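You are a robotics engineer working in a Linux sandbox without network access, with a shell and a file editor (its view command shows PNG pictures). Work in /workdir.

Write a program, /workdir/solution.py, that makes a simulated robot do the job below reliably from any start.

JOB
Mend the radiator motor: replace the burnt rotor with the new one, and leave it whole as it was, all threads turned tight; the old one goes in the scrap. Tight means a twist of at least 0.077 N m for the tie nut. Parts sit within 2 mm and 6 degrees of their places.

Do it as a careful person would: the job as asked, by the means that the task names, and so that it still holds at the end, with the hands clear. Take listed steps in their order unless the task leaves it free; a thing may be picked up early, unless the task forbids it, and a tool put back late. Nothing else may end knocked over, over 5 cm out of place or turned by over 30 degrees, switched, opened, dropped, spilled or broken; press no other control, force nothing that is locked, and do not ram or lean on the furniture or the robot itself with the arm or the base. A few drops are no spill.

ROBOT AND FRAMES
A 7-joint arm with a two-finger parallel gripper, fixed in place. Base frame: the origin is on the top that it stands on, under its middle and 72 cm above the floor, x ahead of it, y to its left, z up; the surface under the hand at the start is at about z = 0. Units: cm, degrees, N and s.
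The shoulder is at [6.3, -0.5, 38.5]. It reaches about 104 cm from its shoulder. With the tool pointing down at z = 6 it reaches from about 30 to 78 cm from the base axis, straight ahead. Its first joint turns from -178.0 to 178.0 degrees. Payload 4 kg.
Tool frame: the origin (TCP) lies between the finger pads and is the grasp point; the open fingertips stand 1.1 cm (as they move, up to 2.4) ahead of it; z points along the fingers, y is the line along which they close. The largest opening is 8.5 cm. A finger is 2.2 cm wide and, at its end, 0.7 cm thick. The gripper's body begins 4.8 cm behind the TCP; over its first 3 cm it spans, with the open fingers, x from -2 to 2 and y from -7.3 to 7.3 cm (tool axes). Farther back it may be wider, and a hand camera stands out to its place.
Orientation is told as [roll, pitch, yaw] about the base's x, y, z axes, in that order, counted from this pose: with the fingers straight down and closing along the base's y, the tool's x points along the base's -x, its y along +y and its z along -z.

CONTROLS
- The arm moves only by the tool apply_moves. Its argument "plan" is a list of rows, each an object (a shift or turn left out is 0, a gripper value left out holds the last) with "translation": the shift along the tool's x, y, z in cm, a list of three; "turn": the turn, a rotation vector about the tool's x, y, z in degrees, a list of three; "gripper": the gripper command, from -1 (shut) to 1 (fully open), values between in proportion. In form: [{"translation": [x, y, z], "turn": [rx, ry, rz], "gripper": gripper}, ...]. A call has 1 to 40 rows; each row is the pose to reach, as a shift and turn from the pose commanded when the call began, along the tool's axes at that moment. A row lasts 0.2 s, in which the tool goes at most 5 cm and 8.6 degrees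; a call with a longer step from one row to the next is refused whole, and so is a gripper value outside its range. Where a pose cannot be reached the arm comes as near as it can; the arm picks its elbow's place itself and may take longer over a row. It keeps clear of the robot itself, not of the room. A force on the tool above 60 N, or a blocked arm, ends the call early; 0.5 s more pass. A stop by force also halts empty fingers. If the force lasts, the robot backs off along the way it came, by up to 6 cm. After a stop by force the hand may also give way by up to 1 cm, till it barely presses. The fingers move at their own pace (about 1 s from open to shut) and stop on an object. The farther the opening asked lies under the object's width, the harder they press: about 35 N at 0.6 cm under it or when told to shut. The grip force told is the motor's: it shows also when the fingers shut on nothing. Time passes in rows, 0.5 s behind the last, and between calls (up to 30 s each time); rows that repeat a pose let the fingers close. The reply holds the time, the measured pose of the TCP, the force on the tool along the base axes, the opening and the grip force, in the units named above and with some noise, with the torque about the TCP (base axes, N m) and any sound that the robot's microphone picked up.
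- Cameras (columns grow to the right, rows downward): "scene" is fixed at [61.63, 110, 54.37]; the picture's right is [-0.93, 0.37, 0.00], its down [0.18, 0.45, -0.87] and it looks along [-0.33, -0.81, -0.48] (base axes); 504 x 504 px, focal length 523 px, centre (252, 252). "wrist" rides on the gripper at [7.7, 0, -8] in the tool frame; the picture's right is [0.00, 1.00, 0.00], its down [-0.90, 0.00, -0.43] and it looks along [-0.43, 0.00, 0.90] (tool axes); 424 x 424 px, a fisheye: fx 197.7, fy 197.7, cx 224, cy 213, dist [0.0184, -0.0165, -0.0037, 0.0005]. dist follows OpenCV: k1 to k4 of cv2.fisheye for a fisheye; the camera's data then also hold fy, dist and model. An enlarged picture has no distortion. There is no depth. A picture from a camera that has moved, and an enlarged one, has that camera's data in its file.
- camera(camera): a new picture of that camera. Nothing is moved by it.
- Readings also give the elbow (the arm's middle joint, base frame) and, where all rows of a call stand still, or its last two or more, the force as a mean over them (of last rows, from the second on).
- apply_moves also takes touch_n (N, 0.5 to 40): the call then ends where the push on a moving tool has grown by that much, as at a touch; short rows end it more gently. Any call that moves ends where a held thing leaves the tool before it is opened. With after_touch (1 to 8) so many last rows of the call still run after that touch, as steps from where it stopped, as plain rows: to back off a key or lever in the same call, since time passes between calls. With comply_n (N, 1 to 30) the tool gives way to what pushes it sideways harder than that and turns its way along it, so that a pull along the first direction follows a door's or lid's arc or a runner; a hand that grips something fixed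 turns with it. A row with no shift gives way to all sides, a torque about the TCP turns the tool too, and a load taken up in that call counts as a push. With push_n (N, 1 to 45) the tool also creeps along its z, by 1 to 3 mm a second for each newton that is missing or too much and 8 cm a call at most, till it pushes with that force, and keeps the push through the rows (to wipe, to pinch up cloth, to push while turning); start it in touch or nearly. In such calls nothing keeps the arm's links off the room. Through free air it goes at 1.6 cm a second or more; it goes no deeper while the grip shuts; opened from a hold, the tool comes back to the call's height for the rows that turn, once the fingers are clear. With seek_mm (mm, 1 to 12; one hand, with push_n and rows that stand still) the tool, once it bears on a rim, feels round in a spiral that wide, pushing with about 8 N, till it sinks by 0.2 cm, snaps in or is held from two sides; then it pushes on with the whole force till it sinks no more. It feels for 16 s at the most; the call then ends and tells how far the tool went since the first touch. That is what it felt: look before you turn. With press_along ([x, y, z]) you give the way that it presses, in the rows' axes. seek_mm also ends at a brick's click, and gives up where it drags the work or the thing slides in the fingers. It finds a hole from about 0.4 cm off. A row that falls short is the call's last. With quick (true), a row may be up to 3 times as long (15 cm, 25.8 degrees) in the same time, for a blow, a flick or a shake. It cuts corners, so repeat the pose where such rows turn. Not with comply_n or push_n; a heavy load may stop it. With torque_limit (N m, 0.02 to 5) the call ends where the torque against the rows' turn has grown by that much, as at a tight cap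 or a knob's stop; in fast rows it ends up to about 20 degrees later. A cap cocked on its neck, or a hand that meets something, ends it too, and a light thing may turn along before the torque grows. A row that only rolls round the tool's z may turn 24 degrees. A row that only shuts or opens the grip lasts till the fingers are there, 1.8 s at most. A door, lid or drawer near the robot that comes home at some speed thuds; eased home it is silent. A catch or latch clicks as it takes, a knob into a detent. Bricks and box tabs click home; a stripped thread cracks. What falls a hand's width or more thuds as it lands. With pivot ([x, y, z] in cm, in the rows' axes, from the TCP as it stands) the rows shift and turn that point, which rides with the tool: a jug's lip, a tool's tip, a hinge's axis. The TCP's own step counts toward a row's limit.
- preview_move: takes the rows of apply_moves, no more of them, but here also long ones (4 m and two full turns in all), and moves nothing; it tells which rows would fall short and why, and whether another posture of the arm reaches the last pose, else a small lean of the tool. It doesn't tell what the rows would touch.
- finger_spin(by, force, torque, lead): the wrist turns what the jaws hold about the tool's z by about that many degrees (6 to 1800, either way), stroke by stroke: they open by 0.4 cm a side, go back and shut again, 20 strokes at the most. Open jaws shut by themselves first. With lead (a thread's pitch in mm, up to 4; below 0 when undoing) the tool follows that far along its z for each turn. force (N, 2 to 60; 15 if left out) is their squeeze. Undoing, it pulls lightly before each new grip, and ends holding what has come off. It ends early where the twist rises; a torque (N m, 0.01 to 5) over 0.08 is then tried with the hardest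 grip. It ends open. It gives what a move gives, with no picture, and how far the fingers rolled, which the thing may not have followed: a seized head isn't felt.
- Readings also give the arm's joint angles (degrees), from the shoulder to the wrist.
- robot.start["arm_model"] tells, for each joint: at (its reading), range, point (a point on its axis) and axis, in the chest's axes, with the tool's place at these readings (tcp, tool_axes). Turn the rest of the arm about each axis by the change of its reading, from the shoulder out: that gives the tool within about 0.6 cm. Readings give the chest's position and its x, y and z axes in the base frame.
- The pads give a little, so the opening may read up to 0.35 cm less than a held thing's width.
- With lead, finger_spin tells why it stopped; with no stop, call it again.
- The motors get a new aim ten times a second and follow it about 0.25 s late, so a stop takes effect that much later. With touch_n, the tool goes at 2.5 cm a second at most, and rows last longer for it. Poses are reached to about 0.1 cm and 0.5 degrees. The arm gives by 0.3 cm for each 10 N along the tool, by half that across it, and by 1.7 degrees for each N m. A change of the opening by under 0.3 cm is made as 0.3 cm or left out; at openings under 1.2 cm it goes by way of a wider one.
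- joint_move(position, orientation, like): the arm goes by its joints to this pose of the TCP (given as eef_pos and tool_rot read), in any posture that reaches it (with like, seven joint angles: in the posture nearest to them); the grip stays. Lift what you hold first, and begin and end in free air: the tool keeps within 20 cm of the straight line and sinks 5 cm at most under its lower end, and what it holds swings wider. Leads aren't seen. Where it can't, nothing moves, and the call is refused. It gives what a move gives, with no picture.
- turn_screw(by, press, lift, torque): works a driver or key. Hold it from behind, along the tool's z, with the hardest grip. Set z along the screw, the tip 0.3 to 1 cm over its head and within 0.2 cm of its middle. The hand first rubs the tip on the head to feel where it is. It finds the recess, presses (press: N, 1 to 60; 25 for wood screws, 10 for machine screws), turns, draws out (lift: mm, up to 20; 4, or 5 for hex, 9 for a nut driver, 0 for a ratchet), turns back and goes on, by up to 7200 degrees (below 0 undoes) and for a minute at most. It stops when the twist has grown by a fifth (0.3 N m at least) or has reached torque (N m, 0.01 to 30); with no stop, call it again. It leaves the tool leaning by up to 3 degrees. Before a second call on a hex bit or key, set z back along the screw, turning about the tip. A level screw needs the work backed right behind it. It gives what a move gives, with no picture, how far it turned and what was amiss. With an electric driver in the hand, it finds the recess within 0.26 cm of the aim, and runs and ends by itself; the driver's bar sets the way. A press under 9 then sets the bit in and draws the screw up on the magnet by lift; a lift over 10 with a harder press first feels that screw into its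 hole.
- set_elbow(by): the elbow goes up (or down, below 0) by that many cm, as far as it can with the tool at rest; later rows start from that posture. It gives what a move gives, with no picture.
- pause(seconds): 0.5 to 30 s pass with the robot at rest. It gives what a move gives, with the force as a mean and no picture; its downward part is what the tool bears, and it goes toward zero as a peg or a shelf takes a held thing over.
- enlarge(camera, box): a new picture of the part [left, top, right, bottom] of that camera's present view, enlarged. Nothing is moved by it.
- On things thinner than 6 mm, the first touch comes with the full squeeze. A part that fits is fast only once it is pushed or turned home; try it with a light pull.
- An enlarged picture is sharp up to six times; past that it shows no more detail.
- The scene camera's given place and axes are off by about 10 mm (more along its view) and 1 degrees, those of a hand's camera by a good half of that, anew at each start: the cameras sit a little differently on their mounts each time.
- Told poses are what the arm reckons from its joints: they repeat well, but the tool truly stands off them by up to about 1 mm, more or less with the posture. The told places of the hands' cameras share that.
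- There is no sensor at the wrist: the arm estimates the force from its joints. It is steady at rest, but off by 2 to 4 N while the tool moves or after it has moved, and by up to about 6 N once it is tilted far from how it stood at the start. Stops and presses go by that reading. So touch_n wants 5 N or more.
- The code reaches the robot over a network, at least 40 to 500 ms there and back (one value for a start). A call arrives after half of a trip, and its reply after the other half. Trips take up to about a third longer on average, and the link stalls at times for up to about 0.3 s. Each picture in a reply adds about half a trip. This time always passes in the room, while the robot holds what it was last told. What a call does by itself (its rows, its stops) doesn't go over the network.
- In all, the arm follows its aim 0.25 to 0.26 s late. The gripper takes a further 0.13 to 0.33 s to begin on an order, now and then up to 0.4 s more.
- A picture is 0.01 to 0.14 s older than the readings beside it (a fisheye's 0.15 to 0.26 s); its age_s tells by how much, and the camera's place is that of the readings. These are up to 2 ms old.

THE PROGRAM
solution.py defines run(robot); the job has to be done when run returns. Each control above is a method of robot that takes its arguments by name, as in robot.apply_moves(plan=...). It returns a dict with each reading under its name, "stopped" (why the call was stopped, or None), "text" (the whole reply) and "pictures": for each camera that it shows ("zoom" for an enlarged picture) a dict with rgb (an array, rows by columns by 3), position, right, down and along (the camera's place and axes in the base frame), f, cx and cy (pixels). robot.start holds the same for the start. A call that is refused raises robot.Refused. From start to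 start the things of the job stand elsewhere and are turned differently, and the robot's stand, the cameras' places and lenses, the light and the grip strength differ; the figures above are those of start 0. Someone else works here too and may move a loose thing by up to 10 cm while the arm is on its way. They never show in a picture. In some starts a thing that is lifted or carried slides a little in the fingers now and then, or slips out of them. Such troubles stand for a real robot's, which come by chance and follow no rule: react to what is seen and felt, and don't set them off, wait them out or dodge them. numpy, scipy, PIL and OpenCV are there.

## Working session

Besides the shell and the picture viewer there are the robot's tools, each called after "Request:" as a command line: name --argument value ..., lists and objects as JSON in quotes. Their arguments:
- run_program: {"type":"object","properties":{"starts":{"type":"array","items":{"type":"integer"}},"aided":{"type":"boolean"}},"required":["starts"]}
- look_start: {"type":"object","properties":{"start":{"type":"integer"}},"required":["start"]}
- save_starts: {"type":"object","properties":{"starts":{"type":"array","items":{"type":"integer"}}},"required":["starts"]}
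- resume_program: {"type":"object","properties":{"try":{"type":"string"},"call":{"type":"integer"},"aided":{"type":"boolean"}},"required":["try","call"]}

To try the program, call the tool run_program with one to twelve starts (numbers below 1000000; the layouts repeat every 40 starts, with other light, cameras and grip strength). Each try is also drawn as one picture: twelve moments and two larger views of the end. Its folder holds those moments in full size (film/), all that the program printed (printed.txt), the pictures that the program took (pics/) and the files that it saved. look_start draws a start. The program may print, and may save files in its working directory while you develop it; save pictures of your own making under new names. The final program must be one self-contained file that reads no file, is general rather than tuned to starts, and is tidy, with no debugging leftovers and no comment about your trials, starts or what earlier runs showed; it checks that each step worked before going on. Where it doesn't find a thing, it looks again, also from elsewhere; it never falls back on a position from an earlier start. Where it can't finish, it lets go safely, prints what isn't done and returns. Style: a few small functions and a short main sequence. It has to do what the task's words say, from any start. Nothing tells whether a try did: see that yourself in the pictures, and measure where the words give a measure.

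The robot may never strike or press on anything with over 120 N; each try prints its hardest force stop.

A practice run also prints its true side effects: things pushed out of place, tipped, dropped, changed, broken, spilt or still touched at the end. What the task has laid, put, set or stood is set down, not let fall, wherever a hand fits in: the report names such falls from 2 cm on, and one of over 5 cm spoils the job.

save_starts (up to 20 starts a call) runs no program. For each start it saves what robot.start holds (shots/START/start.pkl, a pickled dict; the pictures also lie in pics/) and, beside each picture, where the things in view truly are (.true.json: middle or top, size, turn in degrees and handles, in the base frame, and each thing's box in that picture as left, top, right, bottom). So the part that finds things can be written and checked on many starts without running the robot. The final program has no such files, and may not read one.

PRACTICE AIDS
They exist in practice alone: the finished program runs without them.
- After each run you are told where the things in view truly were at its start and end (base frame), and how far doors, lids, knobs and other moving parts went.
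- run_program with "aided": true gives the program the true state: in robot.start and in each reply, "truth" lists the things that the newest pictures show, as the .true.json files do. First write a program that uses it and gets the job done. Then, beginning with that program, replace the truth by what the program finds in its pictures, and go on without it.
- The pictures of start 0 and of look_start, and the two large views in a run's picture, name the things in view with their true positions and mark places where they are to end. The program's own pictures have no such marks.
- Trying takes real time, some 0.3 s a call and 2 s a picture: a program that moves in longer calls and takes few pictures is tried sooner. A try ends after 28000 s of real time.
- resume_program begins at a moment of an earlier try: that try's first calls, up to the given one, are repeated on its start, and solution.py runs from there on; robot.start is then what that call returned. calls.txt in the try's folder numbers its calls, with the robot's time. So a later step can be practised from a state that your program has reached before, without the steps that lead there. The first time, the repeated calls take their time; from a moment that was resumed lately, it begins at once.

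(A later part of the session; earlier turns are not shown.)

```bash
cd /workdir && cat build.sh && cat src/a_head.py src/b_parts.py src/c_view.py
```

```text
# usage: build.sh [dev] [extra python line]
cat src/[a-z]_*.py > solution.py
if [ "$1" = dev ]; then cat dev.py >> solution.py; echo "$2" >> solution.py; fi
python -c "import solution" && rm -f log.txt; wc -l solution.py
"""Replaces the burnt rotor of the radiator motor.

Everything is found by fitting outlines to the edges in the hand camera's pictures. A part's frame
stands at the middle of its foot, z up. The motor's frame stands on the bench, x along its studs.
The hand's frame is the tool's turned over, so that its z points up too. Units: cm and degrees.
"""
from dataclasses import dataclass
from itertools import chain, product

import cv2
import numpy as np
from scipy import ndimage
from scipy.optimize import least_squares
from scipy.spatial.transform import Rotation

UP = np.array([0.0, 0.0, 1.0])


class Trouble(Exception):
    """A step did not go as it should."""


# ---------------------------------------------------------------- geometry

def wrap(angle, period=360.0):
    return (angle + period / 2) % period - period / 2


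def heading(yaw):
    return np.array([np.cos(np.radians(yaw)), np.sin(np.radians(yaw)), 0.0])


def bearing(vector):
    return float(np.degrees(np.arctan2(vector[1], vector[0])))


def turned(vector):
    """The rotation matrix of a rotation vector."""
    return Rotation.from_rotvec(vector, degrees=True).as_matrix()


def apart(a, b):
    """The level distance between points."""
    return np.linalg.norm((np.asarray(a) - b)[..., :2], axis=-1)


class Pose:
    """A place and three axes: the columns of a matrix, or just a yaw."""

    def __init__(self, place, axes=0.0):
        self.place = np.array(place, float)
        self.axes = turned(UP * axes) if np.isscalar(axes) else np.array(axes, float)

    def __matmul__(self, other):
        if isinstance(other, Pose):
            return Pose(self @ other.place, self.axes @ other.axes)
        return np.asarray(other, float) @ self.axes.T + self.place

    def inverse(self):
        return Pose(-self.place @ self.axes, self.axes.T)

    def shifted(self, by):
        return Pose(self.place + by, self.axes)

    def at_height(self, z):
        return self.shifted(UP * (z - self.z))

    def nudged(self, step):
        """Shifted by step[:3] and turned by step[3:], in its own axes."""
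        return self @ Pose(step[:3], turned(step[3:]))

    @property
    def z(self):
        return float(self.place[2])

    @property
    def yaw(self):
        return bearing(self.axes[:, 0])

    @property
    def tilt(self):
        return float(np.degrees(np.arccos(np.clip(self.axes[2, 2], -1, 1))))


def spin(yaw):
    return Pose([0, 0, 0], yaw)


def lean(angle):
    """A turn about y; above 0 it tips the z axis toward x."""
    return Pose([0, 0, 0], turned([0, angle, 0]))


# An outline holds the edges of a thing, a row for each point on them: the point, the way that the
# edge runs there, and the side from which it shows.

def circle(radius, z, x=0.0, count=40, outward=0.0, upward=1.0):
    a = np.linspace(0, 2 * np.pi, count, endpoint=False)
    c, s, zero = np.cos(a), np.sin(a), np.zeros(count)
    return np.column_stack([x + radius * c, radius * s, zero + z, -s, c, zero, outward * c, outward * s, zero + upward])


def polygon(corners, z, per_side):
    corners, rows = np.array(corners, float), []
    for a, b in zip(corners, np.roll(corners, -1, axis=0)):
        along = (b - a) / np.linalg.norm(b - a)
        rows += [[*(a + (b - a) * t), z, *along, 0, *UP] for t in np.linspace(0.12, 0.88, per_side)]
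    return np.array(rows)


def lozenge(radius, ear, reach, z):
    """The rim of a disc with two round ears at x = +-reach, joined by straight flanks."""
    bend = np.arccos((radius - ear) / reach)
    normal = np.r_[np.linspace(0.15, 0.9, 4) * bend, np.full(12, bend),
                   bend + np.linspace(0.1, 0.9, 6) * (np.pi / 2 - bend)]
    c, s = np.cos(normal), np.sin(normal)
    flank = np.r_[np.zeros(4), np.linspace(0.05, 0.95, 12) * reach * np.sin(bend), np.zeros(6)]
    on_ear = np.arange(len(normal)) < 16
    r = np.where(on_ear, ear, radius)
    x, y = on_ear * reach + r * c - flank * s, r * s + flank * c
    quarter = np.column_stack([x, y, 0 * c + z, -s, c, 0 * c, np.tile(UP, (len(c), 1))])
    return np.vstack([quarter * np.tile([i, j, 1], 3) for i in (1, -1) for j in (1, -1)])


def size_of(outline):
    return float(np.linalg.norm(outline[:, :2], axis=1).max())


# ---------------------------------------------------------------- the things of the job

STUD_X, STUD_TOP = 5.7, 13.3
STUDS = (STUD_X, -STUD_X)


def ears(z):
    """The rim and the two holes that the cover and the brush plate share."""
    return np.vstack([lozenge(4.6, 0.92, STUD_X, z)] + [circle(0.38, z, x, 12) for x in STUDS])


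NUT = np.vstack([polygon([heading(30 + 60 * k)[:2] * 0.693 for k in range(6)], 1.0, 8), circle(0.33, 1.0)])
COVER = ears(2.7)
SPACER = np.vstack([circle(0.895, 0.98), circle(0.62, 1.0), circle(0.895, 0.02, outward=1, upward=-0.05),
                    circle(0.55, 0.07, outward=-1, upward=-0.5)])
BRUSHES = [polygon([(spin(yaw) @ [x, y, 0])[:2] for x, y in ((1.5, -0.55), (2.72, -0.55), (2.72, 0.55), (1.5, 0.55))],
                   1.6, 3) for yaw in (45, 135, 225, 315)]
PLATE = np.vstack([ears(0.3)] + BRUSHES)
SHAFT = np.vstack([circle(0.36, 11.0), circle(0.5, 10.86)])
ROTOR = np.vstack([SHAFT[::2], circle(1.35, 9.2), circle(3.8, 6.3)])
STUD = np.vstack([circle(0.21, STUD_TOP), circle(0.3, STUD_TOP - 0.09)])
TRAY = polygon([(8.5, 7), (-8.5, 7), (-8.5, -7), (8.5, -7)], 4.0, 20)
TRAY_FLOOR = 0.4

# Tints are log(red / green) and log(blue / green), counted from the bench's own.
BLUE, RED = (-0.15, 0.36), (1.1, 0.07)


@dataclass(eq=False)
class Part:
    name: str
    outline: np.ndarray
    period: float           # the turn after which it looks the same; 0 if it is round
    height: float
    seat: tuple             # where its foot belongs, in the motor's frame
    entry: float            # the height of its foot at which it first meets the motor
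    grip: float             # the height of the TCP over its foot
    width: float            # between the fingers
    pose: Pose = None       # where it was last seen
    held: Pose = None       # where it is in the hand's frame, while the hand has it

    @property
    def radius(self):
        return size_of(self.outline)


def motor_parts():
    nuts = [Part(f"{which} tie nut", NUT, 60, 1.0, (x, 0, 12.3), STUD_TOP, 2.68, 1.2)
            for which, x in zip(("first", "second"), STUDS)]
    cover = Part("end cover", COVER, 180, 4.2, (0, 0, 9.6), STUD_TOP, 5.3, 3.0)
    spacer = Part("spacer", SPACER, 0, 1.0, (0, 0, 10.8), 12.6, 2.68, 1.8)
    plate = Part("brush plate", PLATE, 180, 1.6, (0, 0, 9.3), STUD_TOP, 2.65, 5.4)
    rotors = [Part(f"{which} rotor", ROTOR, 0, 11.0, (0, 0, 1.6), 5.2, 10.2, 2.7) for which in ("burnt", "new")]
    return [*nuts, cover, spacer, plate, *rotors]


# ---------------------------------------------------------------- pictures

class View:
    """A picture with its camera. `mount` corrects the told place, in the camera's own axes."""

    def __init__(self, picture, mount=np.zeros(6)):
        self.picture = picture
        self.rgb = picture["rgb"].astype(np.float32)
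        told = Pose(picture["position"], np.column_stack([picture[k] for k in ("right", "down", "along")]))
        self.camera = told.nudged(mount)
        self.focal = np.array([picture["f"], picture.get("fy", picture["f"])])
        self.centre = np.array([picture["cx"], picture["cy"]])
        self.usable = np.ones(self.rgb.shape[:2], np.uint8)

    def pixels(self, points):
        local = self.camera.inverse() @ points
        side, depth = local[..., :2], local[..., 2:]
        if self.picture.get("model") != "fisheye":
            return side / np.maximum(depth, 0.1) * self.focal + self.centre
        radius = np.linalg.norm(side, axis=-1, keepdims=True) + 1e-9
        angle = np.arctan2(radius, depth)
        bent = angle * (1 + sum(k * angle ** (2 * i + 2) for i, k in enumerate(self.picture["dist"])))
        return np.where(angle < 1.12, side / radius * bent, 1e3) * self.focal + self.centre

    def pixel_size(self, point):
        return float(np.linalg.norm(point - self.camera.place) / self.focal[0])

    def hide(self, corners):
        """Leaves out what lies behind the body with these corners."""
        cv2.fillConvexPoly(self.usable, cv2.convexHull(np.clip(self.pixels(corners), -9999, 9999).astype(np.int32)), 0)

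    def sample(self, image, pixels, how=cv2.INTER_LINEAR):
        pixels = np.clip(pixels - 0.5, -9, 9999).astype(np.float32)
        return cv2.remap(image, pixels[..., 0], pixels[..., 1], how)

    def shows(self, pixels):
        return self.sample(self.usable, pixels, cv2.INTER_NEAREST) > 0

    def facing(self, outline, pose):
        """The rows of an outline that are turned toward the camera."""
        return outline[(((pose.inverse() @ self.camera.place) - outline[:, :3]) * outline[:, 6:]).sum(1) > 0]

    def flatten(self, plane, cells, cell):
        """The xy plane of a pose as seen square on, and where it shows; the first index runs along x."""
        pixels = self.pixels(plane @ grid(cells, cell))
        blur = np.clip(0.4 * cell / self.pixel_size(plane.place), 0.3, 6)
        return self.sample(cv2.GaussianBlur(self.rgb, (0, 0), float(blur)), pixels), self.shows(pixels)

    def tints(self, plane, cells, cell):
        """The tints on the xy plane of a pose; not a number where it doesn't show."""
        everywhere = chroma(cv2.blur(self.rgb, (5, 5))).reshape(-1, 2)
        greenish = everywhere[(everywhere[:, 0] < -0.02) & (everywhere[:, 1] < -0.02)]
        bench = np.median(greenish, axis=0) if len(greenish) else np.nan
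        image, shown = self.flatten(plane, cells, cell)
        return np.where(shown[..., None], chroma(cv2.GaussianBlur(image, (0, 0), 0.7)) - bench, np.nan)


def grid(cells, cell):
    steps = np.arange(-cells, cells + 1) * cell
    return np.stack(np.meshgrid(steps, steps, [0.0], indexing="ij"), -1)[:, :, 0]


def chroma(image):
    logs = np.log(image + 6)
    return logs[..., [0, 2]] - logs[..., [1]]


def tinted(tints, tint, margin):
    return np.linalg.norm(tints - tint, axis=-1) < margin


def peaks(scores, width, least):
    """The indices of the local maxima above `least`, the highest first."""
    found = np.argwhere((scores == ndimage.maximum_filter(scores, width)) & (scores > least))
    return sorted(map(tuple, found), key=lambda index: -scores[index])


def edge_field(image, shown):
    """Edges as complex numbers: a strength from 0 to 1, and twice the angle of the normal."""
    smooth = cv2.GaussianBlur(np.sqrt(image + 4), (0, 0), 0.8)
    along_x, along_y = np.gradient(smooth, axis=(0, 1))
    field = ((along_x + 1j * along_y) ** 2).sum(-1)
    field = field / (np.abs(field) + 0.06) * ndimage.binary_erosion(shown, iterations=2)
    return ndimage.gaussian_filter(field, 0.6).astype(np.complex64)


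def match(view, outline, near, doubt, turn, coarse=2.0):
    """Slides the outline up to `doubt` and `turn` from the pose `near`: (best pose, score up to 1)."""
    outline = view.facing(outline, near)
    cell = coarse * view.pixel_size(near @ outline[:, :3].mean(0))
    span, rim = int(doubt / cell), int(size_of(outline) / cell) + 2
    fields = {z: edge_field(*view.flatten(near @ Pose(UP * z), span + rim, cell)) for z in set(outline[:, 2])}
    best = (near, -1.0)
    for yaw in np.linspace(-turn, turn, 1 + 2 * int(np.ceil(np.radians(turn) * rim / 1.5))):
        offsets = np.rint(spin(yaw) @ outline[:, :3] / cell).astype(int) + rim
        normals = -((spin(yaw) @ outline[:, 3:6]) @ [1, -1j, 0]) ** 2
        score = np.zeros((2 * span + 1, 2 * span + 1), np.float32)
        for z, (i, j, _), normal in zip(outline[:, 2], offsets, normals.astype(np.complex64)):
            score += (fields[z][i:i + 2 * span + 1, j:j + 2 * span + 1] * normal).real / len(outline)
        i, j = np.unravel_index(score.argmax(), score.shape)
        if score[i, j] > best[1]:
            best = (near @ Pose([(i - span) * cell, (j - span) * cell, 0], yaw), float(score[i, j]))
    return best


def edge_points(view, outline, pose, reach):
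    """Seeks the real edge across each outline point: (model points, edge pixels, normals, weights)."""
    pixels = view.pixels(pose @ outline[:, :3])
    tangents = view.pixels(pose @ (outline[:, :3] + 0.02 * outline[:, 3:6])) - pixels
    tangents /= np.linalg.norm(tangents, axis=1, keepdims=True) + 1e-9
    normals = tangents[:, ::-1] * [1, -1]
    steps = np.arange(-reach - 2, reach + 2.01, 0.5)
    lines = pixels[:, None] + steps[None, :, None] * normals[:, None]
    profile = np.mean([view.sample(view.rgb, lines + k * tangents[:, None]) for k in range(-2, 3)], axis=0)
    slope = np.linalg.norm(ndimage.gaussian_filter1d(profile, 1.5, axis=1, order=1), axis=2) * 2
    crest = (slope[:, 1:-1] >= slope[:, :-2]) & (slope[:, 1:-1] > slope[:, 2:])
    merit = crest * np.minimum(slope[:, 1:-1], 25) * np.exp(-0.5 * (steps[1:-1] / (0.6 * reach)) ** 2)
    rows, k = np.arange(len(pixels)), merit.argmax(1) + 1
    left, top, right = slope[rows, k - 1], slope[rows, k], slope[rows, k + 1]
    offset = steps[k] + 0.25 * (left - right) / np.minimum(left - 2 * top + right, -1e-6)
    good = (merit.max(1) > 1.0) & (top > 2.5) & view.shows(lines).all(1)
    return outline[good, :3], (pixels + offset[:, None] * normals)[good], normals[good], np.minimum(top / 8, 1)[good]


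def refine(view, outline, pose, slack):
    """Fits the outline to the edges: (pose, share of the outline that lies on an edge).

    `slack` tells how far the pose may stray along and about its own axes; 0 holds it fixed.
    """
    outline, slack, step = view.facing(outline, pose), np.array(slack, float), np.zeros(6)

    def misfit(free, points, pixels, normals, weights):
        gaps = ((view.pixels(pose.nudged(free * slack) @ points) - pixels) * normals).sum(1)
        return np.r_[gaps * weights, free]

    for reach in (6, 4, 2.5, 2.5):
        found = edge_points(view, outline, pose.nudged(step * slack), reach)
        fit = least_squares(misfit, step, args=found, loss="cauchy", f_scale=reach / 4)
        step = fit.x
    return pose.nudged(step * slack), float((np.abs(fit.fun[:-6]) < 1.0).sum() / len(outline))
```

```bash
cd /workdir && cat src/d_hand.py src/e_bench.py
```

```text
# ---------------------------------------------------------------- the hand

TURNED_OVER = np.diag([-1.0, 1.0, -1.0])
SHOULDER = np.array([6.0, 0.0, 38.5])
UPPER_ARM, FOREARM, WRIST = 42.08, 31.43, 30.96
JOINT_RANGES = np.array([(-172, 172), (-120, 120), (-170, 170), (12, 141), (-170, 170), (-113, 113), (-170, 170)])
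FULLY_OPEN = 8.5
CLEAR = 17.5    # the height at which fingertips and carried things cross the bench


def posture(pose):
    """The joint angles that give a pose of the hand, with the elbow on top."""
    def corner(a, b, across):
        return np.degrees(np.arccos(np.clip((a * a + b * b - across * across) / (2 * a * b), -1, 1)))

    wrist = pose @ (UP * WRIST) - SHOULDER
    span = np.linalg.norm(wrist)
    elbow = 180 - corner(UPPER_ARM, FOREARM, span)
    shoulder = np.degrees(np.arccos(wrist[2] / span)) - corner(UPPER_ARM, span, FOREARM)
    forearm = (spin(bearing(wrist)) @ lean(shoulder + elbow)).axes
    a, b, c = Rotation.from_matrix(forearm.T @ pose.axes @ TURNED_OVER).as_euler("ZYZ", degrees=True)
    if abs(a) > 90:
        a, b, c = wrap(a + 180), -b, c + 180
    return np.array([bearing(wrist), shoulder, 0, elbow, -a, b, wrap(180 - c)])


def strain(pose):
    """For each joint, 0 in the middle of its range and 1 at its end."""
    return np.abs(posture(pose) - JOINT_RANGES.mean(1)) / np.diff(JOINT_RANGES)[:, 0] * 2


def finger_boxes(opening):
    """The spans along x, y and z of the boxes that hold the two fingers."""
    half = opening / 2
    tip = 3.3 - np.sqrt(5.715 ** 2 - (half - 0.62) ** 2)
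    boxes = [(1.15, 0.0, 0.75, 0.0, 4.0), (1.2, 0.3, 1.6, 1.8, 6.0), (2.0, 0.0, 3.2, 4.5, 7.0)]
    return [[(-x, x), (side * (half + inner), side * (half + outer)), (tip + low, tip + high)]
            for x, inner, outer, low, high in boxes for side in (1, -1)]


def hand_points(opening):
    """Points that fill the fingers, the camera and the wrist."""
    boxes = finger_boxes(opening) + [[(-11, -4), (-3, 3), (5.5, 11)], [(-4.5, 4.5), (-4.5, 4.5), (6, 35)]]
    return np.array([point for box in boxes
                     for point in product(*(np.linspace(a, b, 2 + int(abs(b - a) / 2.5)) for a, b in box))])


class Hand:
    """The robot's hand: `pose` is where it is measured, `aim` where it was told to be."""

    def __init__(self, robot):
        self.robot, self.part, self.mount = robot, None, np.zeros(6)
        self.note(robot.start)
        self.aim = self.first_pose = self.pose

    def note(self, reply):
        self.pose = Pose(reply["eef_pos"], Rotation.from_euler("xyz", reply["tool_rot"], degrees=True).as_matrix())
        self.opening = reply["grip_width"]
        return reply["stopped"]

    def check_hold(self):
        if self.part and self.opening < self.part.width - 0.45:
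            part, self.part.held, self.part = self.part, None, None
            raise Trouble(f"the {part.name} has left the fingers")

    def move(self, goal, step=3.0, touch=None, rest=3):
        """Goes straight to the goal. With `touch`, tells whether it met something on the way."""
        way = self.aim.inverse() @ goal
        shift = TURNED_OVER @ way.place
        turn = TURNED_OVER @ Rotation.from_matrix(way.axes).as_rotvec(degrees=True)
        count = int(np.clip(np.ceil(max(np.linalg.norm(shift) / step, np.linalg.norm(turn) / 6)), 1, 40 - rest))
        shares = np.minimum(np.arange(1, count + rest + 1) / count, 1)
        plan = [{"translation": (shift * s).tolist(), "turn": (turn * s).tolist()} for s in shares]
        stopped = self.note(self.robot.apply_moves(plan=plan, **({"touch_n": touch} if touch else {})))
        touched = bool(stopped) and "as was asked" in stopped
        failed = not touched and (stopped or np.linalg.norm(self.pose.place - goal.place) > 1.0)
        if touched:
            line = goal.place - self.aim.place
            goal = goal.shifted(line * ((self.pose.place - goal.place) @ line) / (line @ line + 1e-9))
        self.aim = self.pose if failed else goal
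        self.check_hold()
        if failed:
            raise Trouble(f"the arm did not reach its goal ({stopped or 'it fell short'})")
        return touched

    def rise(self):
        """Goes straight up till the fingers and their load are clear of everything."""
        lowest = CLEAR + (self.part.grip if self.part else 2.4)
        if self.aim.z < lowest - 0.3:
            self.move(self.aim.at_height(lowest), rest=0)
        return lowest

    def fly(self, goal):
        """Goes up, across by the joints, and down to the goal."""
        above = goal.at_height(max(goal.z, self.rise()))
        if strain(above).max() > 1:
            raise Trouble("a place is out of the arm's reach")
        stopped = self.note(self.robot.joint_move(
            position=above.place.tolist(), like=posture(above).tolist(),
            orientation=Rotation.from_matrix(above.axes).as_euler("xyz", degrees=True).tolist()))
        self.aim = self.pose if stopped else above
        self.check_hold()
        if stopped:
            raise Trouble(f"the arm was stopped: {stopped}")
        self.move(goal)

    def grip(self, opening):
        command = float(np.clip(2 * opening / FULLY_OPEN - 1, -1, 1))
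        self.note(self.robot.apply_moves(plan=[{"gripper": command}] * 2))

    def view(self, picture):
        view = View(picture, self.mount)
        for box in finger_boxes(self.opening):
            view.hide(self.pose @ list(product(*box)))
        return view

    def look(self):
        return self.view(self.robot.camera(camera="wrist")["pictures"]["wrist"])

    def zoom(self, point, radius):
        """An enlarged picture of what lies within `radius` of the point."""
        wide = View(self.robot.start["pictures"]["wrist"], self.mount)
        point = self.first_pose @ (self.pose.inverse() @ point)
        size = wide.rgb.shape[0]
        half = int(np.clip(radius / wide.pixel_size(point), size / 12, size / 3))
        u, v = np.clip(wide.pixels(point), half, size - half).astype(int).tolist()
        reply = self.robot.enlarge(camera="wrist", box=[u - half, v - half, u + half, v + half])
        return self.view(reply["pictures"]["zoom"])

    def measure(self, outline, near, doubt, turn, slack):
        """Looks for an outline close to the pose `near`: (pose, score up to 1)."""
        view = self.zoom(near @ outline[:, :3].mean(0), size_of(outline) + doubt)
        pose, score = match(view, outline, near, doubt, turn)
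        return refine(view, outline, pose, slack)[0], score


# ---------------------------------------------------------------- the bench

SURVEY_HEIGHT = 38.0
TALL = 30.0     # the height taken for whatever is not known


class Survey:
    """The bench round the motor as a grid: where it is bare, and how high things stand elsewhere."""
    CELLS, CELL = 130, 0.4

    def __init__(self, view, centre):
        self.view, self.centre = view, centre
        self.points = centre @ grid(self.CELLS, self.CELL)
        self.tints = view.tints(centre, self.CELLS, self.CELL)
        self.bare = ndimage.binary_opening(tinted(self.tints, (0, 0), 0.11), iterations=2)
        self.bench = np.zeros(self.bare.shape, np.uint8)
        if self.bare.any():
            cv2.fillConvexPoly(self.bench, cv2.convexHull(cv2.findNonZero(self.bare.astype(np.uint8))), 1)
        self.heights = np.where(ndimage.binary_opening(self.bench & ~self.bare), TALL, 0.0)
        self.heights[ndimage.binary_dilation(tinted(self.tints, RED, 0.45), iterations=2)] = TRAY[0, 2]

    def know(self, place, radius, height):
        """Tells that what shows at a place is a thing of this size."""
        eye = self.view.camera.place
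        rays = [self.points + (eye - self.points) * z / eye[2] for z in np.linspace(0, height, 6)]
        covered = np.min([apart(ray, place) for ray in rays], axis=0) < radius
        self.heights[covered & ~self.bare] = height

    def reserve(self, place, radius, height):
        taken = apart(self.points, place) < radius
        self.bare[taken] = False
        self.heights[taken] = np.maximum(self.heights[taken], height)

    def read(self, table, points):
        index = np.rint((self.centre.inverse() @ points)[..., :2] / self.CELL).astype(int)
        index = np.clip(index, -self.CELLS, self.CELLS) + self.CELLS
        return table[index[..., 0], index[..., 1]]

    def crowding(self, points):
        """How deep in all the points lie in things on the bench or in a margin round them."""
        heights = ndimage.maximum_filter(self.heights, 5)
        return np.maximum(self.read(heights, points) * 1.05 - points[..., 2], 0).sum(-1)

    def best_spot(self, part):
        """The pose of the hand that sets the part down with the most room round it."""
        spots = self.points[::3, ::3].reshape(-1, 3)
        away, out = apart(spots, self.centre.place), apart(spots, SHOULDER)
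        spots, away = (table[(away < 40) & (out > 33) & (out < 66)] for table in (spots, away))
        room = ndimage.distance_transform_edt(self.bare) * self.CELL
        hand = hand_points(part.width + 2) + UP * part.grip
        footprint = np.vstack([spin(-90) @ part.outline[::3, :3], hand[hand[:, 2] < part.grip]])
        best = (None, -np.inf)
        for turn in range(-180, 180, 45):
            facing = spin(self.centre.yaw + 90 + turn)
            margin = self.read(room, spots[:, None] + facing @ footprint).min(1)
            crowding = self.crowding(spots[:, None] + facing @ hand[hand[:, 2] < 16])
            wrist = np.abs(wrap(180 + facing.yaw - np.degrees(np.arctan2(*(spots - SHOULDER).T[1::-1]))))
            worth = np.minimum(margin, 3.0) - 0.05 * away - 0.003 * abs(turn) - 0.2 * crowding
            worth[(margin < 0.8) | (wrist > 150)] = -np.inf
            if worth.max() > best[1]:
                best = (facing.shifted(spots[worth.argmax()] + UP * part.grip), worth.max())
        if best[0] is None:
            raise Trouble(f"there is no room on the bench for the {part.name}")
        return best[0]

    def easiest(self, poses, opening, lift):
        """Of some poses of the hand, the one with the most room that the arm reaches well, also `lift` higher."""
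        def cost(pose):
            strains = np.maximum(strain(pose), strain(pose.shifted(UP * lift)))
            if strains.max() > 0.97:
                return np.inf
            return 0.1 * self.crowding(pose @ points) + (strains ** 4).sum() + 0.3 * pose.tilt

        points = hand_points(opening)
        costs = [cost(pose) for pose in poses]
        if min(costs) == np.inf:
            raise Trouble("a place is out of the arm's reach")
        return poses[int(np.argmin(costs))]


def blue_places(view):
    """Where a picture shows something blue standing on the bench, as the motor's vice is."""
    plane = Pose(SHOULDER * [1, 1, 0] + UP)
    tints = view.tints(plane, 80, 1.0)
    blue = ndimage.gaussian_filter(tinted(tints, BLUE, 0.2).astype(float), 4)
    green = ndimage.uniform_filter(tinted(tints, (0, 0), 0.12).astype(float), 40)
    points = plane @ grid(80, 1.0)
    scores = blue * green * (np.abs(apart(points, SHOULDER) - 50) < 22)
    return [points[index] for index in peaks(scores, 15, 0.02)]
```

```bash
cd /workdir && cat src/f_job.py
```

```text
# ---------------------------------------------------------------- finding the motor and its parts

FOUND = 0.35    # the least score of an outline that is really there


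class Job:
    def __init__(self, robot):
        self.robot, self.hand, self.parts = robot, Hand(robot), motor_parts()
        self.motor = self.survey = self.tray = None

    def seat(self, part):
        return self.motor @ Pose(part.seat)

    def over_motor(self, x, y, z, turn=0.0):
        """A pose of the hand in the motor's frame; with no turn the fingers close along the studs."""
        return self.motor @ Pose([x, y, z], 90.0 + turn)

    def in_motor(self, part):
        return part.pose is not None and part.pose.z > 1.0 and apart(part.pose.place, self.seat(part).place) < 1.0


def facing_outward(place, z):
    return Pose(place, bearing(place - SHOULDER) + 180).at_height(z)


def motor_guesses(job):
    """Places where the motor may be: from the first pictures, then from a sweep round the robot."""
    for camera in ("wrist", "scene"):
        yield from blue_places(View(job.robot.start["pictures"][camera]))[:1]
    ahead = bearing(job.hand.first_pose.place - SHOULDER)
    for turn in (0, -40, 40):
        job.hand.fly(facing_outward(SHOULDER + 42 * heading(ahead + turn), 45))
        yield from blue_places(job.hand.look())[:2]


def find_motor(job):
    """Finds the motor by its cover, and counts its x axis the way that suits the wrist."""
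    hand = job.hand
    for guess in motor_guesses(job):
        hand.fly(Pose(guess, hand.aim.yaw if strain(Pose(guess, hand.aim.yaw))[6] < 0.9 else 180).at_height(SURVEY_HEIGHT))
        near = Pose(guess).at_height(9.6)
        cover, score = match(hand.zoom(near @ (UP * 2.7), 17), COVER, near, 10, 90)
        if score > FOUND:
            choices = [(cover @ spin(turn)).at_height(0) for turn in (0, 180)]
            job.motor = min(choices, key=lambda motor: strain(motor @ Pose(UP * 20, 90))[6])
            return calibrate(job)
    raise Trouble("the motor was not found")


def calibrate(job):
    """Looks at the tie nuts from several sides, to learn how the camera sits and where the motor is."""
    hand, sights = job.hand, []
    way = -np.sign(posture(job.over_motor(0, 0, 22))[6])

    def misfit(values):
        motor, gaps = job.motor @ Pose([*values[6:8], 0], values[8]), []
        for picture, x, pixel in sights:
            view, top = View(picture, values[:6]), motor @ [x, 0, STUD_TOP]
            gaps += list((view.pixels(top) - pixel) * view.pixel_size(top))
        return np.r_[gaps, 0.02 * values[:6], 0.01 * values[6:]]

    for x, y, z, turn in ((0, 0, 22, 0), (0, 0, 22, 80), (0, 0, 22, 160), (0, 7, 21, 0), (-5, -1, 29, 0), (5, 3, 25, 0)):
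        hand.fly(job.over_motor(x, y, z, way * turn))
        for nut in job.parts[:2]:
            view = hand.zoom(job.seat(nut) @ UP, 3.0)
            pose, score = match(view, NUT, job.seat(nut), 2.0, 30)
            if score > FOUND:
                pose = refine(view, NUT, pose, (1, 1, 1, 0, 0, 10))[0]
                sights.append((view.picture, nut.seat[0], view.pixels(pose @ UP)))
        fit = least_squares(misfit, np.r_[hand.mount, 0, 0, 0], loss="soft_l1", f_scale=0.04)
        hand.mount, job.motor = fit.x[:6], job.motor @ Pose([*fit.x[6:8], 0], fit.x[8])
    if np.count_nonzero(np.abs(fit.fun[:-9]) < 0.06) < 19:
        raise Trouble("the views of the tie nuts do not agree")
    for part in job.parts[:-1]:
        part.pose = job.seat(part)


def take_survey(job, x=0.0, y=0.0):
    """Looks over the bench from above the motor."""
    job.hand.fly(job.over_motor(x, y, SURVEY_HEIGHT))
    survey = job.survey = Survey(job.hand.look(), job.motor)
    new_rotor = job.parts[-1]
    if new_rotor.pose is None:
        new_rotor.pose = copper_place(survey)
    survey.know(job.motor.place, 11.8, 1.0)
    for part in sorted(job.parts, key=lambda part: part.height):
        if part.pose and not part.held and not job.in_motor(part):
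            survey.know(part.pose.place, 6.2 if part is new_rotor else part.radius + 1.0, part.height)
    survey.know(job.motor.place, 7.3, STUD_TOP)


def copper_place(survey):
    """Roughly where the new rotor stands, by its bright windings."""
    plane = survey.centre.at_height(7.2)
    tints = survey.view.tints(plane, survey.CELLS, survey.CELL)
    copper = ndimage.gaussian_filter(tinted(tints, (0.8, -0.6), 0.3) * 1.0, 5)
    for index in peaks(copper, 15, 0.15):
        place = plane @ grid(survey.CELLS, survey.CELL)[index]
        if apart(place, survey.centre.place) > 7 and apart(place, SHOULDER) < 82:
            return Pose(place).at_height(0)
    return None


def search(job, part):
    """Places where a part that has gone astray may be, from closer and closer looks over the bench."""
    last = part.pose.place if part.pose else job.motor.place
    tiles = sorted((job.motor @ [x, y, 0] for x, y in product((-32, -16, 0, 16, 32), (-12, 4, 20))),
                   key=lambda tile: apart(tile, last))
    for x, y in ((0, 0), (-10, 10), (10, 10)):
        for tile in [last * [1, 1, 0]] + tiles:
            if apart(job.hand.aim.place, job.over_motor(x, y, 0).place) > 0.5 or job.hand.aim.z < SURVEY_HEIGHT - 1:
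                take_survey(job, x, y)
            near = Pose(tile, part.pose.yaw if part.pose else 0.0)
            view = job.hand.zoom(near @ (UP * part.height), 11 + part.radius)
            pose, score = match(view, part.outline, near, 11, part.period / 2, 1.2)
            if score > FOUND:
                yield pose


def grip_for(job, part, pose):
    """The pose of the hand in which it takes a part that stands at `pose`."""
    if job.in_motor(part) and pose.z > 1.0:
        turn = wrap(job.motor.yaw - pose.yaw, part.period) if part.period else job.motor.yaw - pose.yaw
        return Pose(pose @ (UP * part.grip), job.motor.yaw - turn + 90 if part.period else job.motor.yaw + 90)
    leans = (0, 10, 18) if part.outline is ROTOR else (0,)
    pads = UP * (part.grip - 1.5)
    poses = [pose @ Pose(pads, 90 + turn) @ lean(angle) @ Pose(UP * (1.5 + 0.02 * angle))
             for turn in range(0, 360, int(part.period) or 20) for angle in leans]
    return job.survey.easiest(poses, part.width + 1.6, CLEAR)


def hover(job, part, pose):
    """Goes to where the camera has a clear view of a part, and measures it; tells whether it is there."""
    grip = grip_for(job, part, pose)
    job.hand.grip(max(part.width + 1.6, min(2 * part.radius, FULLY_OPEN)))
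    job.hand.fly(grip.at_height(pose.z + part.height + 6.0) @ Pose([2.5, 0, 0]))
    doubt = 2.5 if part.outline is ROTOR and pose.z < 1 else 1.2
    turn = 30 if part.outline is NUT else 8 if part.period else 0
    slack = (1, 1, 0.3 if pose.z > 1 else 0, 0, 0, 10 if part.period else 0)
    found, score = job.hand.measure(SHAFT if part.outline is ROTOR and pose.z > 1 else part.outline, pose, doubt, turn, slack)
    if score > FOUND:
        part.pose = found
    return score > FOUND


def locate(job, part):
    for guess in chain([part.pose] if part.pose else [], search(job, part)):
        if hover(job, part, guess):
            return
    raise Trouble(f"the {part.name} was not found")


def measure_in_hand(job, part):
    hand = job.hand
    near = hand.pose @ part.held
    pose, score = hand.measure(part.outline, near, 0.6, 4 if part.period else 0, (0.5, 0.5, 0.2, 2, 3, 5 if part.period else 0))
    part.held = hand.pose.inverse() @ pose


def measure_seat(job, part):
    """Where the part belongs, by what it has to pass over."""
    hand = job.hand
    if part.outline is SPACER:
        top, score = hand.measure(SHAFT, job.seat(job.parts[-1]), 0.5, 0, (1, 1, 0.05, 0, 0, 0))
        return Pose(top.place, job.motor.yaw).at_height(part.seat[2])
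    studs = [hand.measure(STUD, job.motor @ Pose([x, 0, 0]), 0.35, 0, (1, 1, 0.02, 0, 0, 0))[0].place
             for x in ([part.seat[0]] if part.outline is NUT else STUDS)]
    yaw = bearing(studs[0] - studs[1]) if len(studs) == 2 else job.motor.yaw
    return Pose(np.mean(studs, axis=0), yaw).at_height(part.seat[2])


# ---------------------------------------------------------------- handling

TIGHT = 0.2     # N m


def straddle(job, part):
    """Finds the part and brings the open fingers round it."""
    hand = job.hand
    locate(job, part)
    grip = grip_for(job, part, part.pose)
    above = grip.at_height(part.pose.z + part.height + 3.2)
    if abs(wrap(grip.yaw - hand.aim.yaw)) > 35:
        hand.fly(above)
    hand.grip(part.width + 1.6)
    hand.move(above, step=1.5)
    if hand.move(grip, step=0.5, touch=9):
        raise Trouble(f"the fingers met something on their way to the {part.name}")


def take_hold(job, part):
    hand = job.hand
    if abs(hand.opening - part.width) > 0.3:
        raise Trouble(f"the fingers did not close on the {part.name}")
    if part.period != 180:
        part.pose = part.pose @ spin(wrap((part.pose.inverse() @ hand.pose).yaw - 90))
    hand.part, part.held = part, hand.pose.inverse() @ part.pose


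def spin_nut(job, by, **more):
    hand = job.hand
    stopped = hand.note(job.robot.finger_spin(by=by, force=25, lead=float(np.sign(by)), **more))
    hand.aim = hand.pose
    return stopped or ""


def unscrew(job, nut):
    """Turns a nut off its stud, and ends holding it."""
    for _ in range(7):
        straddle(job, nut)
        if "still held" in spin_nut(job, -1800):
            nut.pose = job.hand.pose @ Pose(-UP * nut.grip, -90)
            return
        nut.pose = nut.pose.at_height(job.hand.pose.z - nut.grip)
    raise Trouble(f"the {nut.name} does not come off")


def pick(job, part):
    hand = job.hand
    if hand.part is part:
        return
    if part.outline is NUT and job.in_motor(part):
        unscrew(job, part)
    else:
        straddle(job, part)
        hand.grip(0)
    take_hold(job, part)
    free = part.entry + 1.0 if job.in_motor(part) else 4.0
    if hand.move(hand.aim.at_height(max(free + part.grip, hand.aim.z + 0.5)), step=0.5, touch=25, rest=0):
        raise Trouble(f"the {part.name} is stuck")


def lower(hand, z):
    """Goes straight down till the held part bears; tells by how much the hand is still above the height z."""
    for touch in (6, 8, 11):
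        if hand.aim.z > z + 1.2:
            hand.move(hand.aim.at_height(z + 0.8), step=0.35, touch=touch, rest=0)
        hand.move(hand.aim.at_height(z - 0.3), step=0.15, touch=touch)
        if hand.pose.z < z + 0.15:
            break
    return hand.pose.z - z


def let_go(job, part):
    hand = job.hand
    part.pose, part.held, hand.part = hand.pose @ part.held, None, None
    hand.grip(part.width + 1.6)
    hand.move(hand.aim @ Pose(UP * (part.height - part.grip + 3.5)), step=0.8, rest=0)


def parking_spot(job, part):
    """A spot for this part that leaves room for the bigger ones that are still to come off."""
    waiting = [other for other in job.parts[:5] if job.in_motor(other) and other.radius > part.radius + 1]
    for other in waiting:
        job.survey.reserve(job.survey.best_spot(other).place, other.radius - 0.5, other.height)
    return job.survey.best_spot(part)


def park(job, part):
    """Takes a part off the motor and sets it down on the bench."""
    hand = job.hand
    take_survey(job)
    spot = parking_spot(job, part) @ Pose(-UP * part.grip, -90)
    pick(job, part)
    hand.fly((spot @ spin(part.held.yaw + 90) @ part.held.inverse()).shifted(UP * 5))
    measure_in_hand(job, part)
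    goal = spot @ spin(part.held.yaw + 90) @ part.held.inverse()
    hand.move(goal.shifted(UP * 2.5), step=1.0, touch=8, rest=0)
    if lower(hand, goal.z) > 0.35:
        raise Trouble(f"something is under the {part.name}")
    let_go(job, part)
    if not hover(job, part, Pose(part.pose.place, part.pose.yaw).at_height(0)):
        raise Trouble(f"the {part.name} is not where it was set down")


def find_tray(job):
    survey = job.survey
    red = ndimage.gaussian_filter(tinted(survey.tints, RED, 0.45) * 1.0, 12)
    for index in peaks(red, 15, 0.25):
        near = Pose(survey.points[index], job.motor.yaw)
        tray, score = match(job.hand.zoom(near @ (UP * 3), 15), TRAY, near, 4, 90)
        if score > FOUND:
            return tray
    raise Trouble("the scrap tray was not found")


def scrap(job, rotor):
    """Lays the rotor into the tray, aslant as it comes to rest on its shaft and its core."""
    hand = job.hand
    take_survey(job)
    tray = find_tray(job)
    pick(job, rotor)
    hand.rise()
    measure_in_hand(job, rotor)
    rests = [tray @ spin(turn) @ Pose([-4.2, 0, TRAY_FLOOR + 0.4]) @ lean(55) @ spin(rotor.held.yaw) for turn in range(0, 360, 15)]
    goal = job.survey.easiest([rest @ rotor.held.inverse() for rest in rests], rotor.width + 1.6, 21)
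    hand.fly(goal.shifted(UP * 8))
    hand.look()
    if lower(hand, goal.z) > 1.0:
        raise Trouble("the rotor met something over the tray")
    let_go(job, rotor)
    take_survey(job)
    inside = job.survey.read(job.survey.tints, tray @ grid(12, 0.5))
    if tinted(inside, RED, 0.45).mean() > 0.85:
        raise Trouble("the rotor is not in the tray")


def insert(job, part):
    """Lowers the held part onto its place in the motor, to the foot height `rest`."""
    hand = job.hand
    rest = 12.95 if part.outline is NUT else part.seat[2]
    for _ in range(4):
        nominal = job.seat(part) @ part.held.inverse()
        hand.fly(nominal.shifted(UP * (STUD_TOP + 1.5 - part.seat[2])) @ Pose([5, 0, 0]))
        seat = measure_seat(job, part)
        measure_in_hand(job, part)
        goal = seat.at_height(rest) @ part.held.inverse()
        hand.move(goal.at_height(hand.aim.z), rest=0)
        hand.move(goal.shifted(UP * (part.entry + 0.5 - rest)), step=1.0)
        if lower(hand, goal.z) < 0.2:
            return
    raise Trouble(f"the {part.name} does not go home")


def fit(job, part):
    """Puts a part into its place in the motor."""
    take_survey(job)
    pick(job, part)
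    insert(job, part)
    let_go(job, part)
    if not hover(job, part, job.seat(part)) or abs(part.pose.z - part.seat[2]) > 0.3:
        raise Trouble(f"the {part.name} does not sit in its place")


def screw_on(job, nut):
    """Puts a nut on its stud and turns it down till it is tight."""
    if not job.in_motor(nut) or nut.held:
        take_survey(job)
        pick(job, nut)
        insert(job, nut)
        nut.pose, nut.held, job.hand.part = job.hand.pose @ nut.held, None, None
    else:
        straddle(job, nut)
    for _ in range(7):
        stopped = spin_nut(job, 1800, torque=TIGHT)
        nut.pose = nut.pose.at_height(job.hand.pose.z - nut.grip)
        straddle(job, nut)
        if "twist" in stopped or "too hard" in stopped:
            spin_nut(job, 90, torque=TIGHT)
            return
    raise Trouble(f"the {nut.name} does not get tight")


# ---------------------------------------------------------------- the job

def attempt(job, step, *arguments):
    for tries_left in (3, 2, 1, 0):
        try:
            return step(job, *arguments)
        except (Trouble, job.robot.Refused) as trouble:
            print(f"{step.__name__}: {trouble}")
            if not tries_left:
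                raise
            if not job.hand.part:
                job.hand.grip(job.hand.opening + 1.0)


def run(robot):
    job = Job(robot)
    first_nut, second_nut, cover, spacer, plate, burnt_rotor, new_rotor = job.parts
    steps = [(find_motor,), (park, first_nut), (park, second_nut), (park, cover), (park, spacer), (park, plate),
             (scrap, burnt_rotor), (fit, new_rotor), (fit, plate), (fit, spacer), (fit, cover),
             (screw_on, first_nut), (screw_on, second_nut)]
    try:
        while steps:
            attempt(job, *steps[0])
            steps.pop(0)
        print("The motor is mended.")
    except (Trouble, robot.Refused):
        print("Not done:", steps[0][0].__name__)
    job.hand.rise()
```

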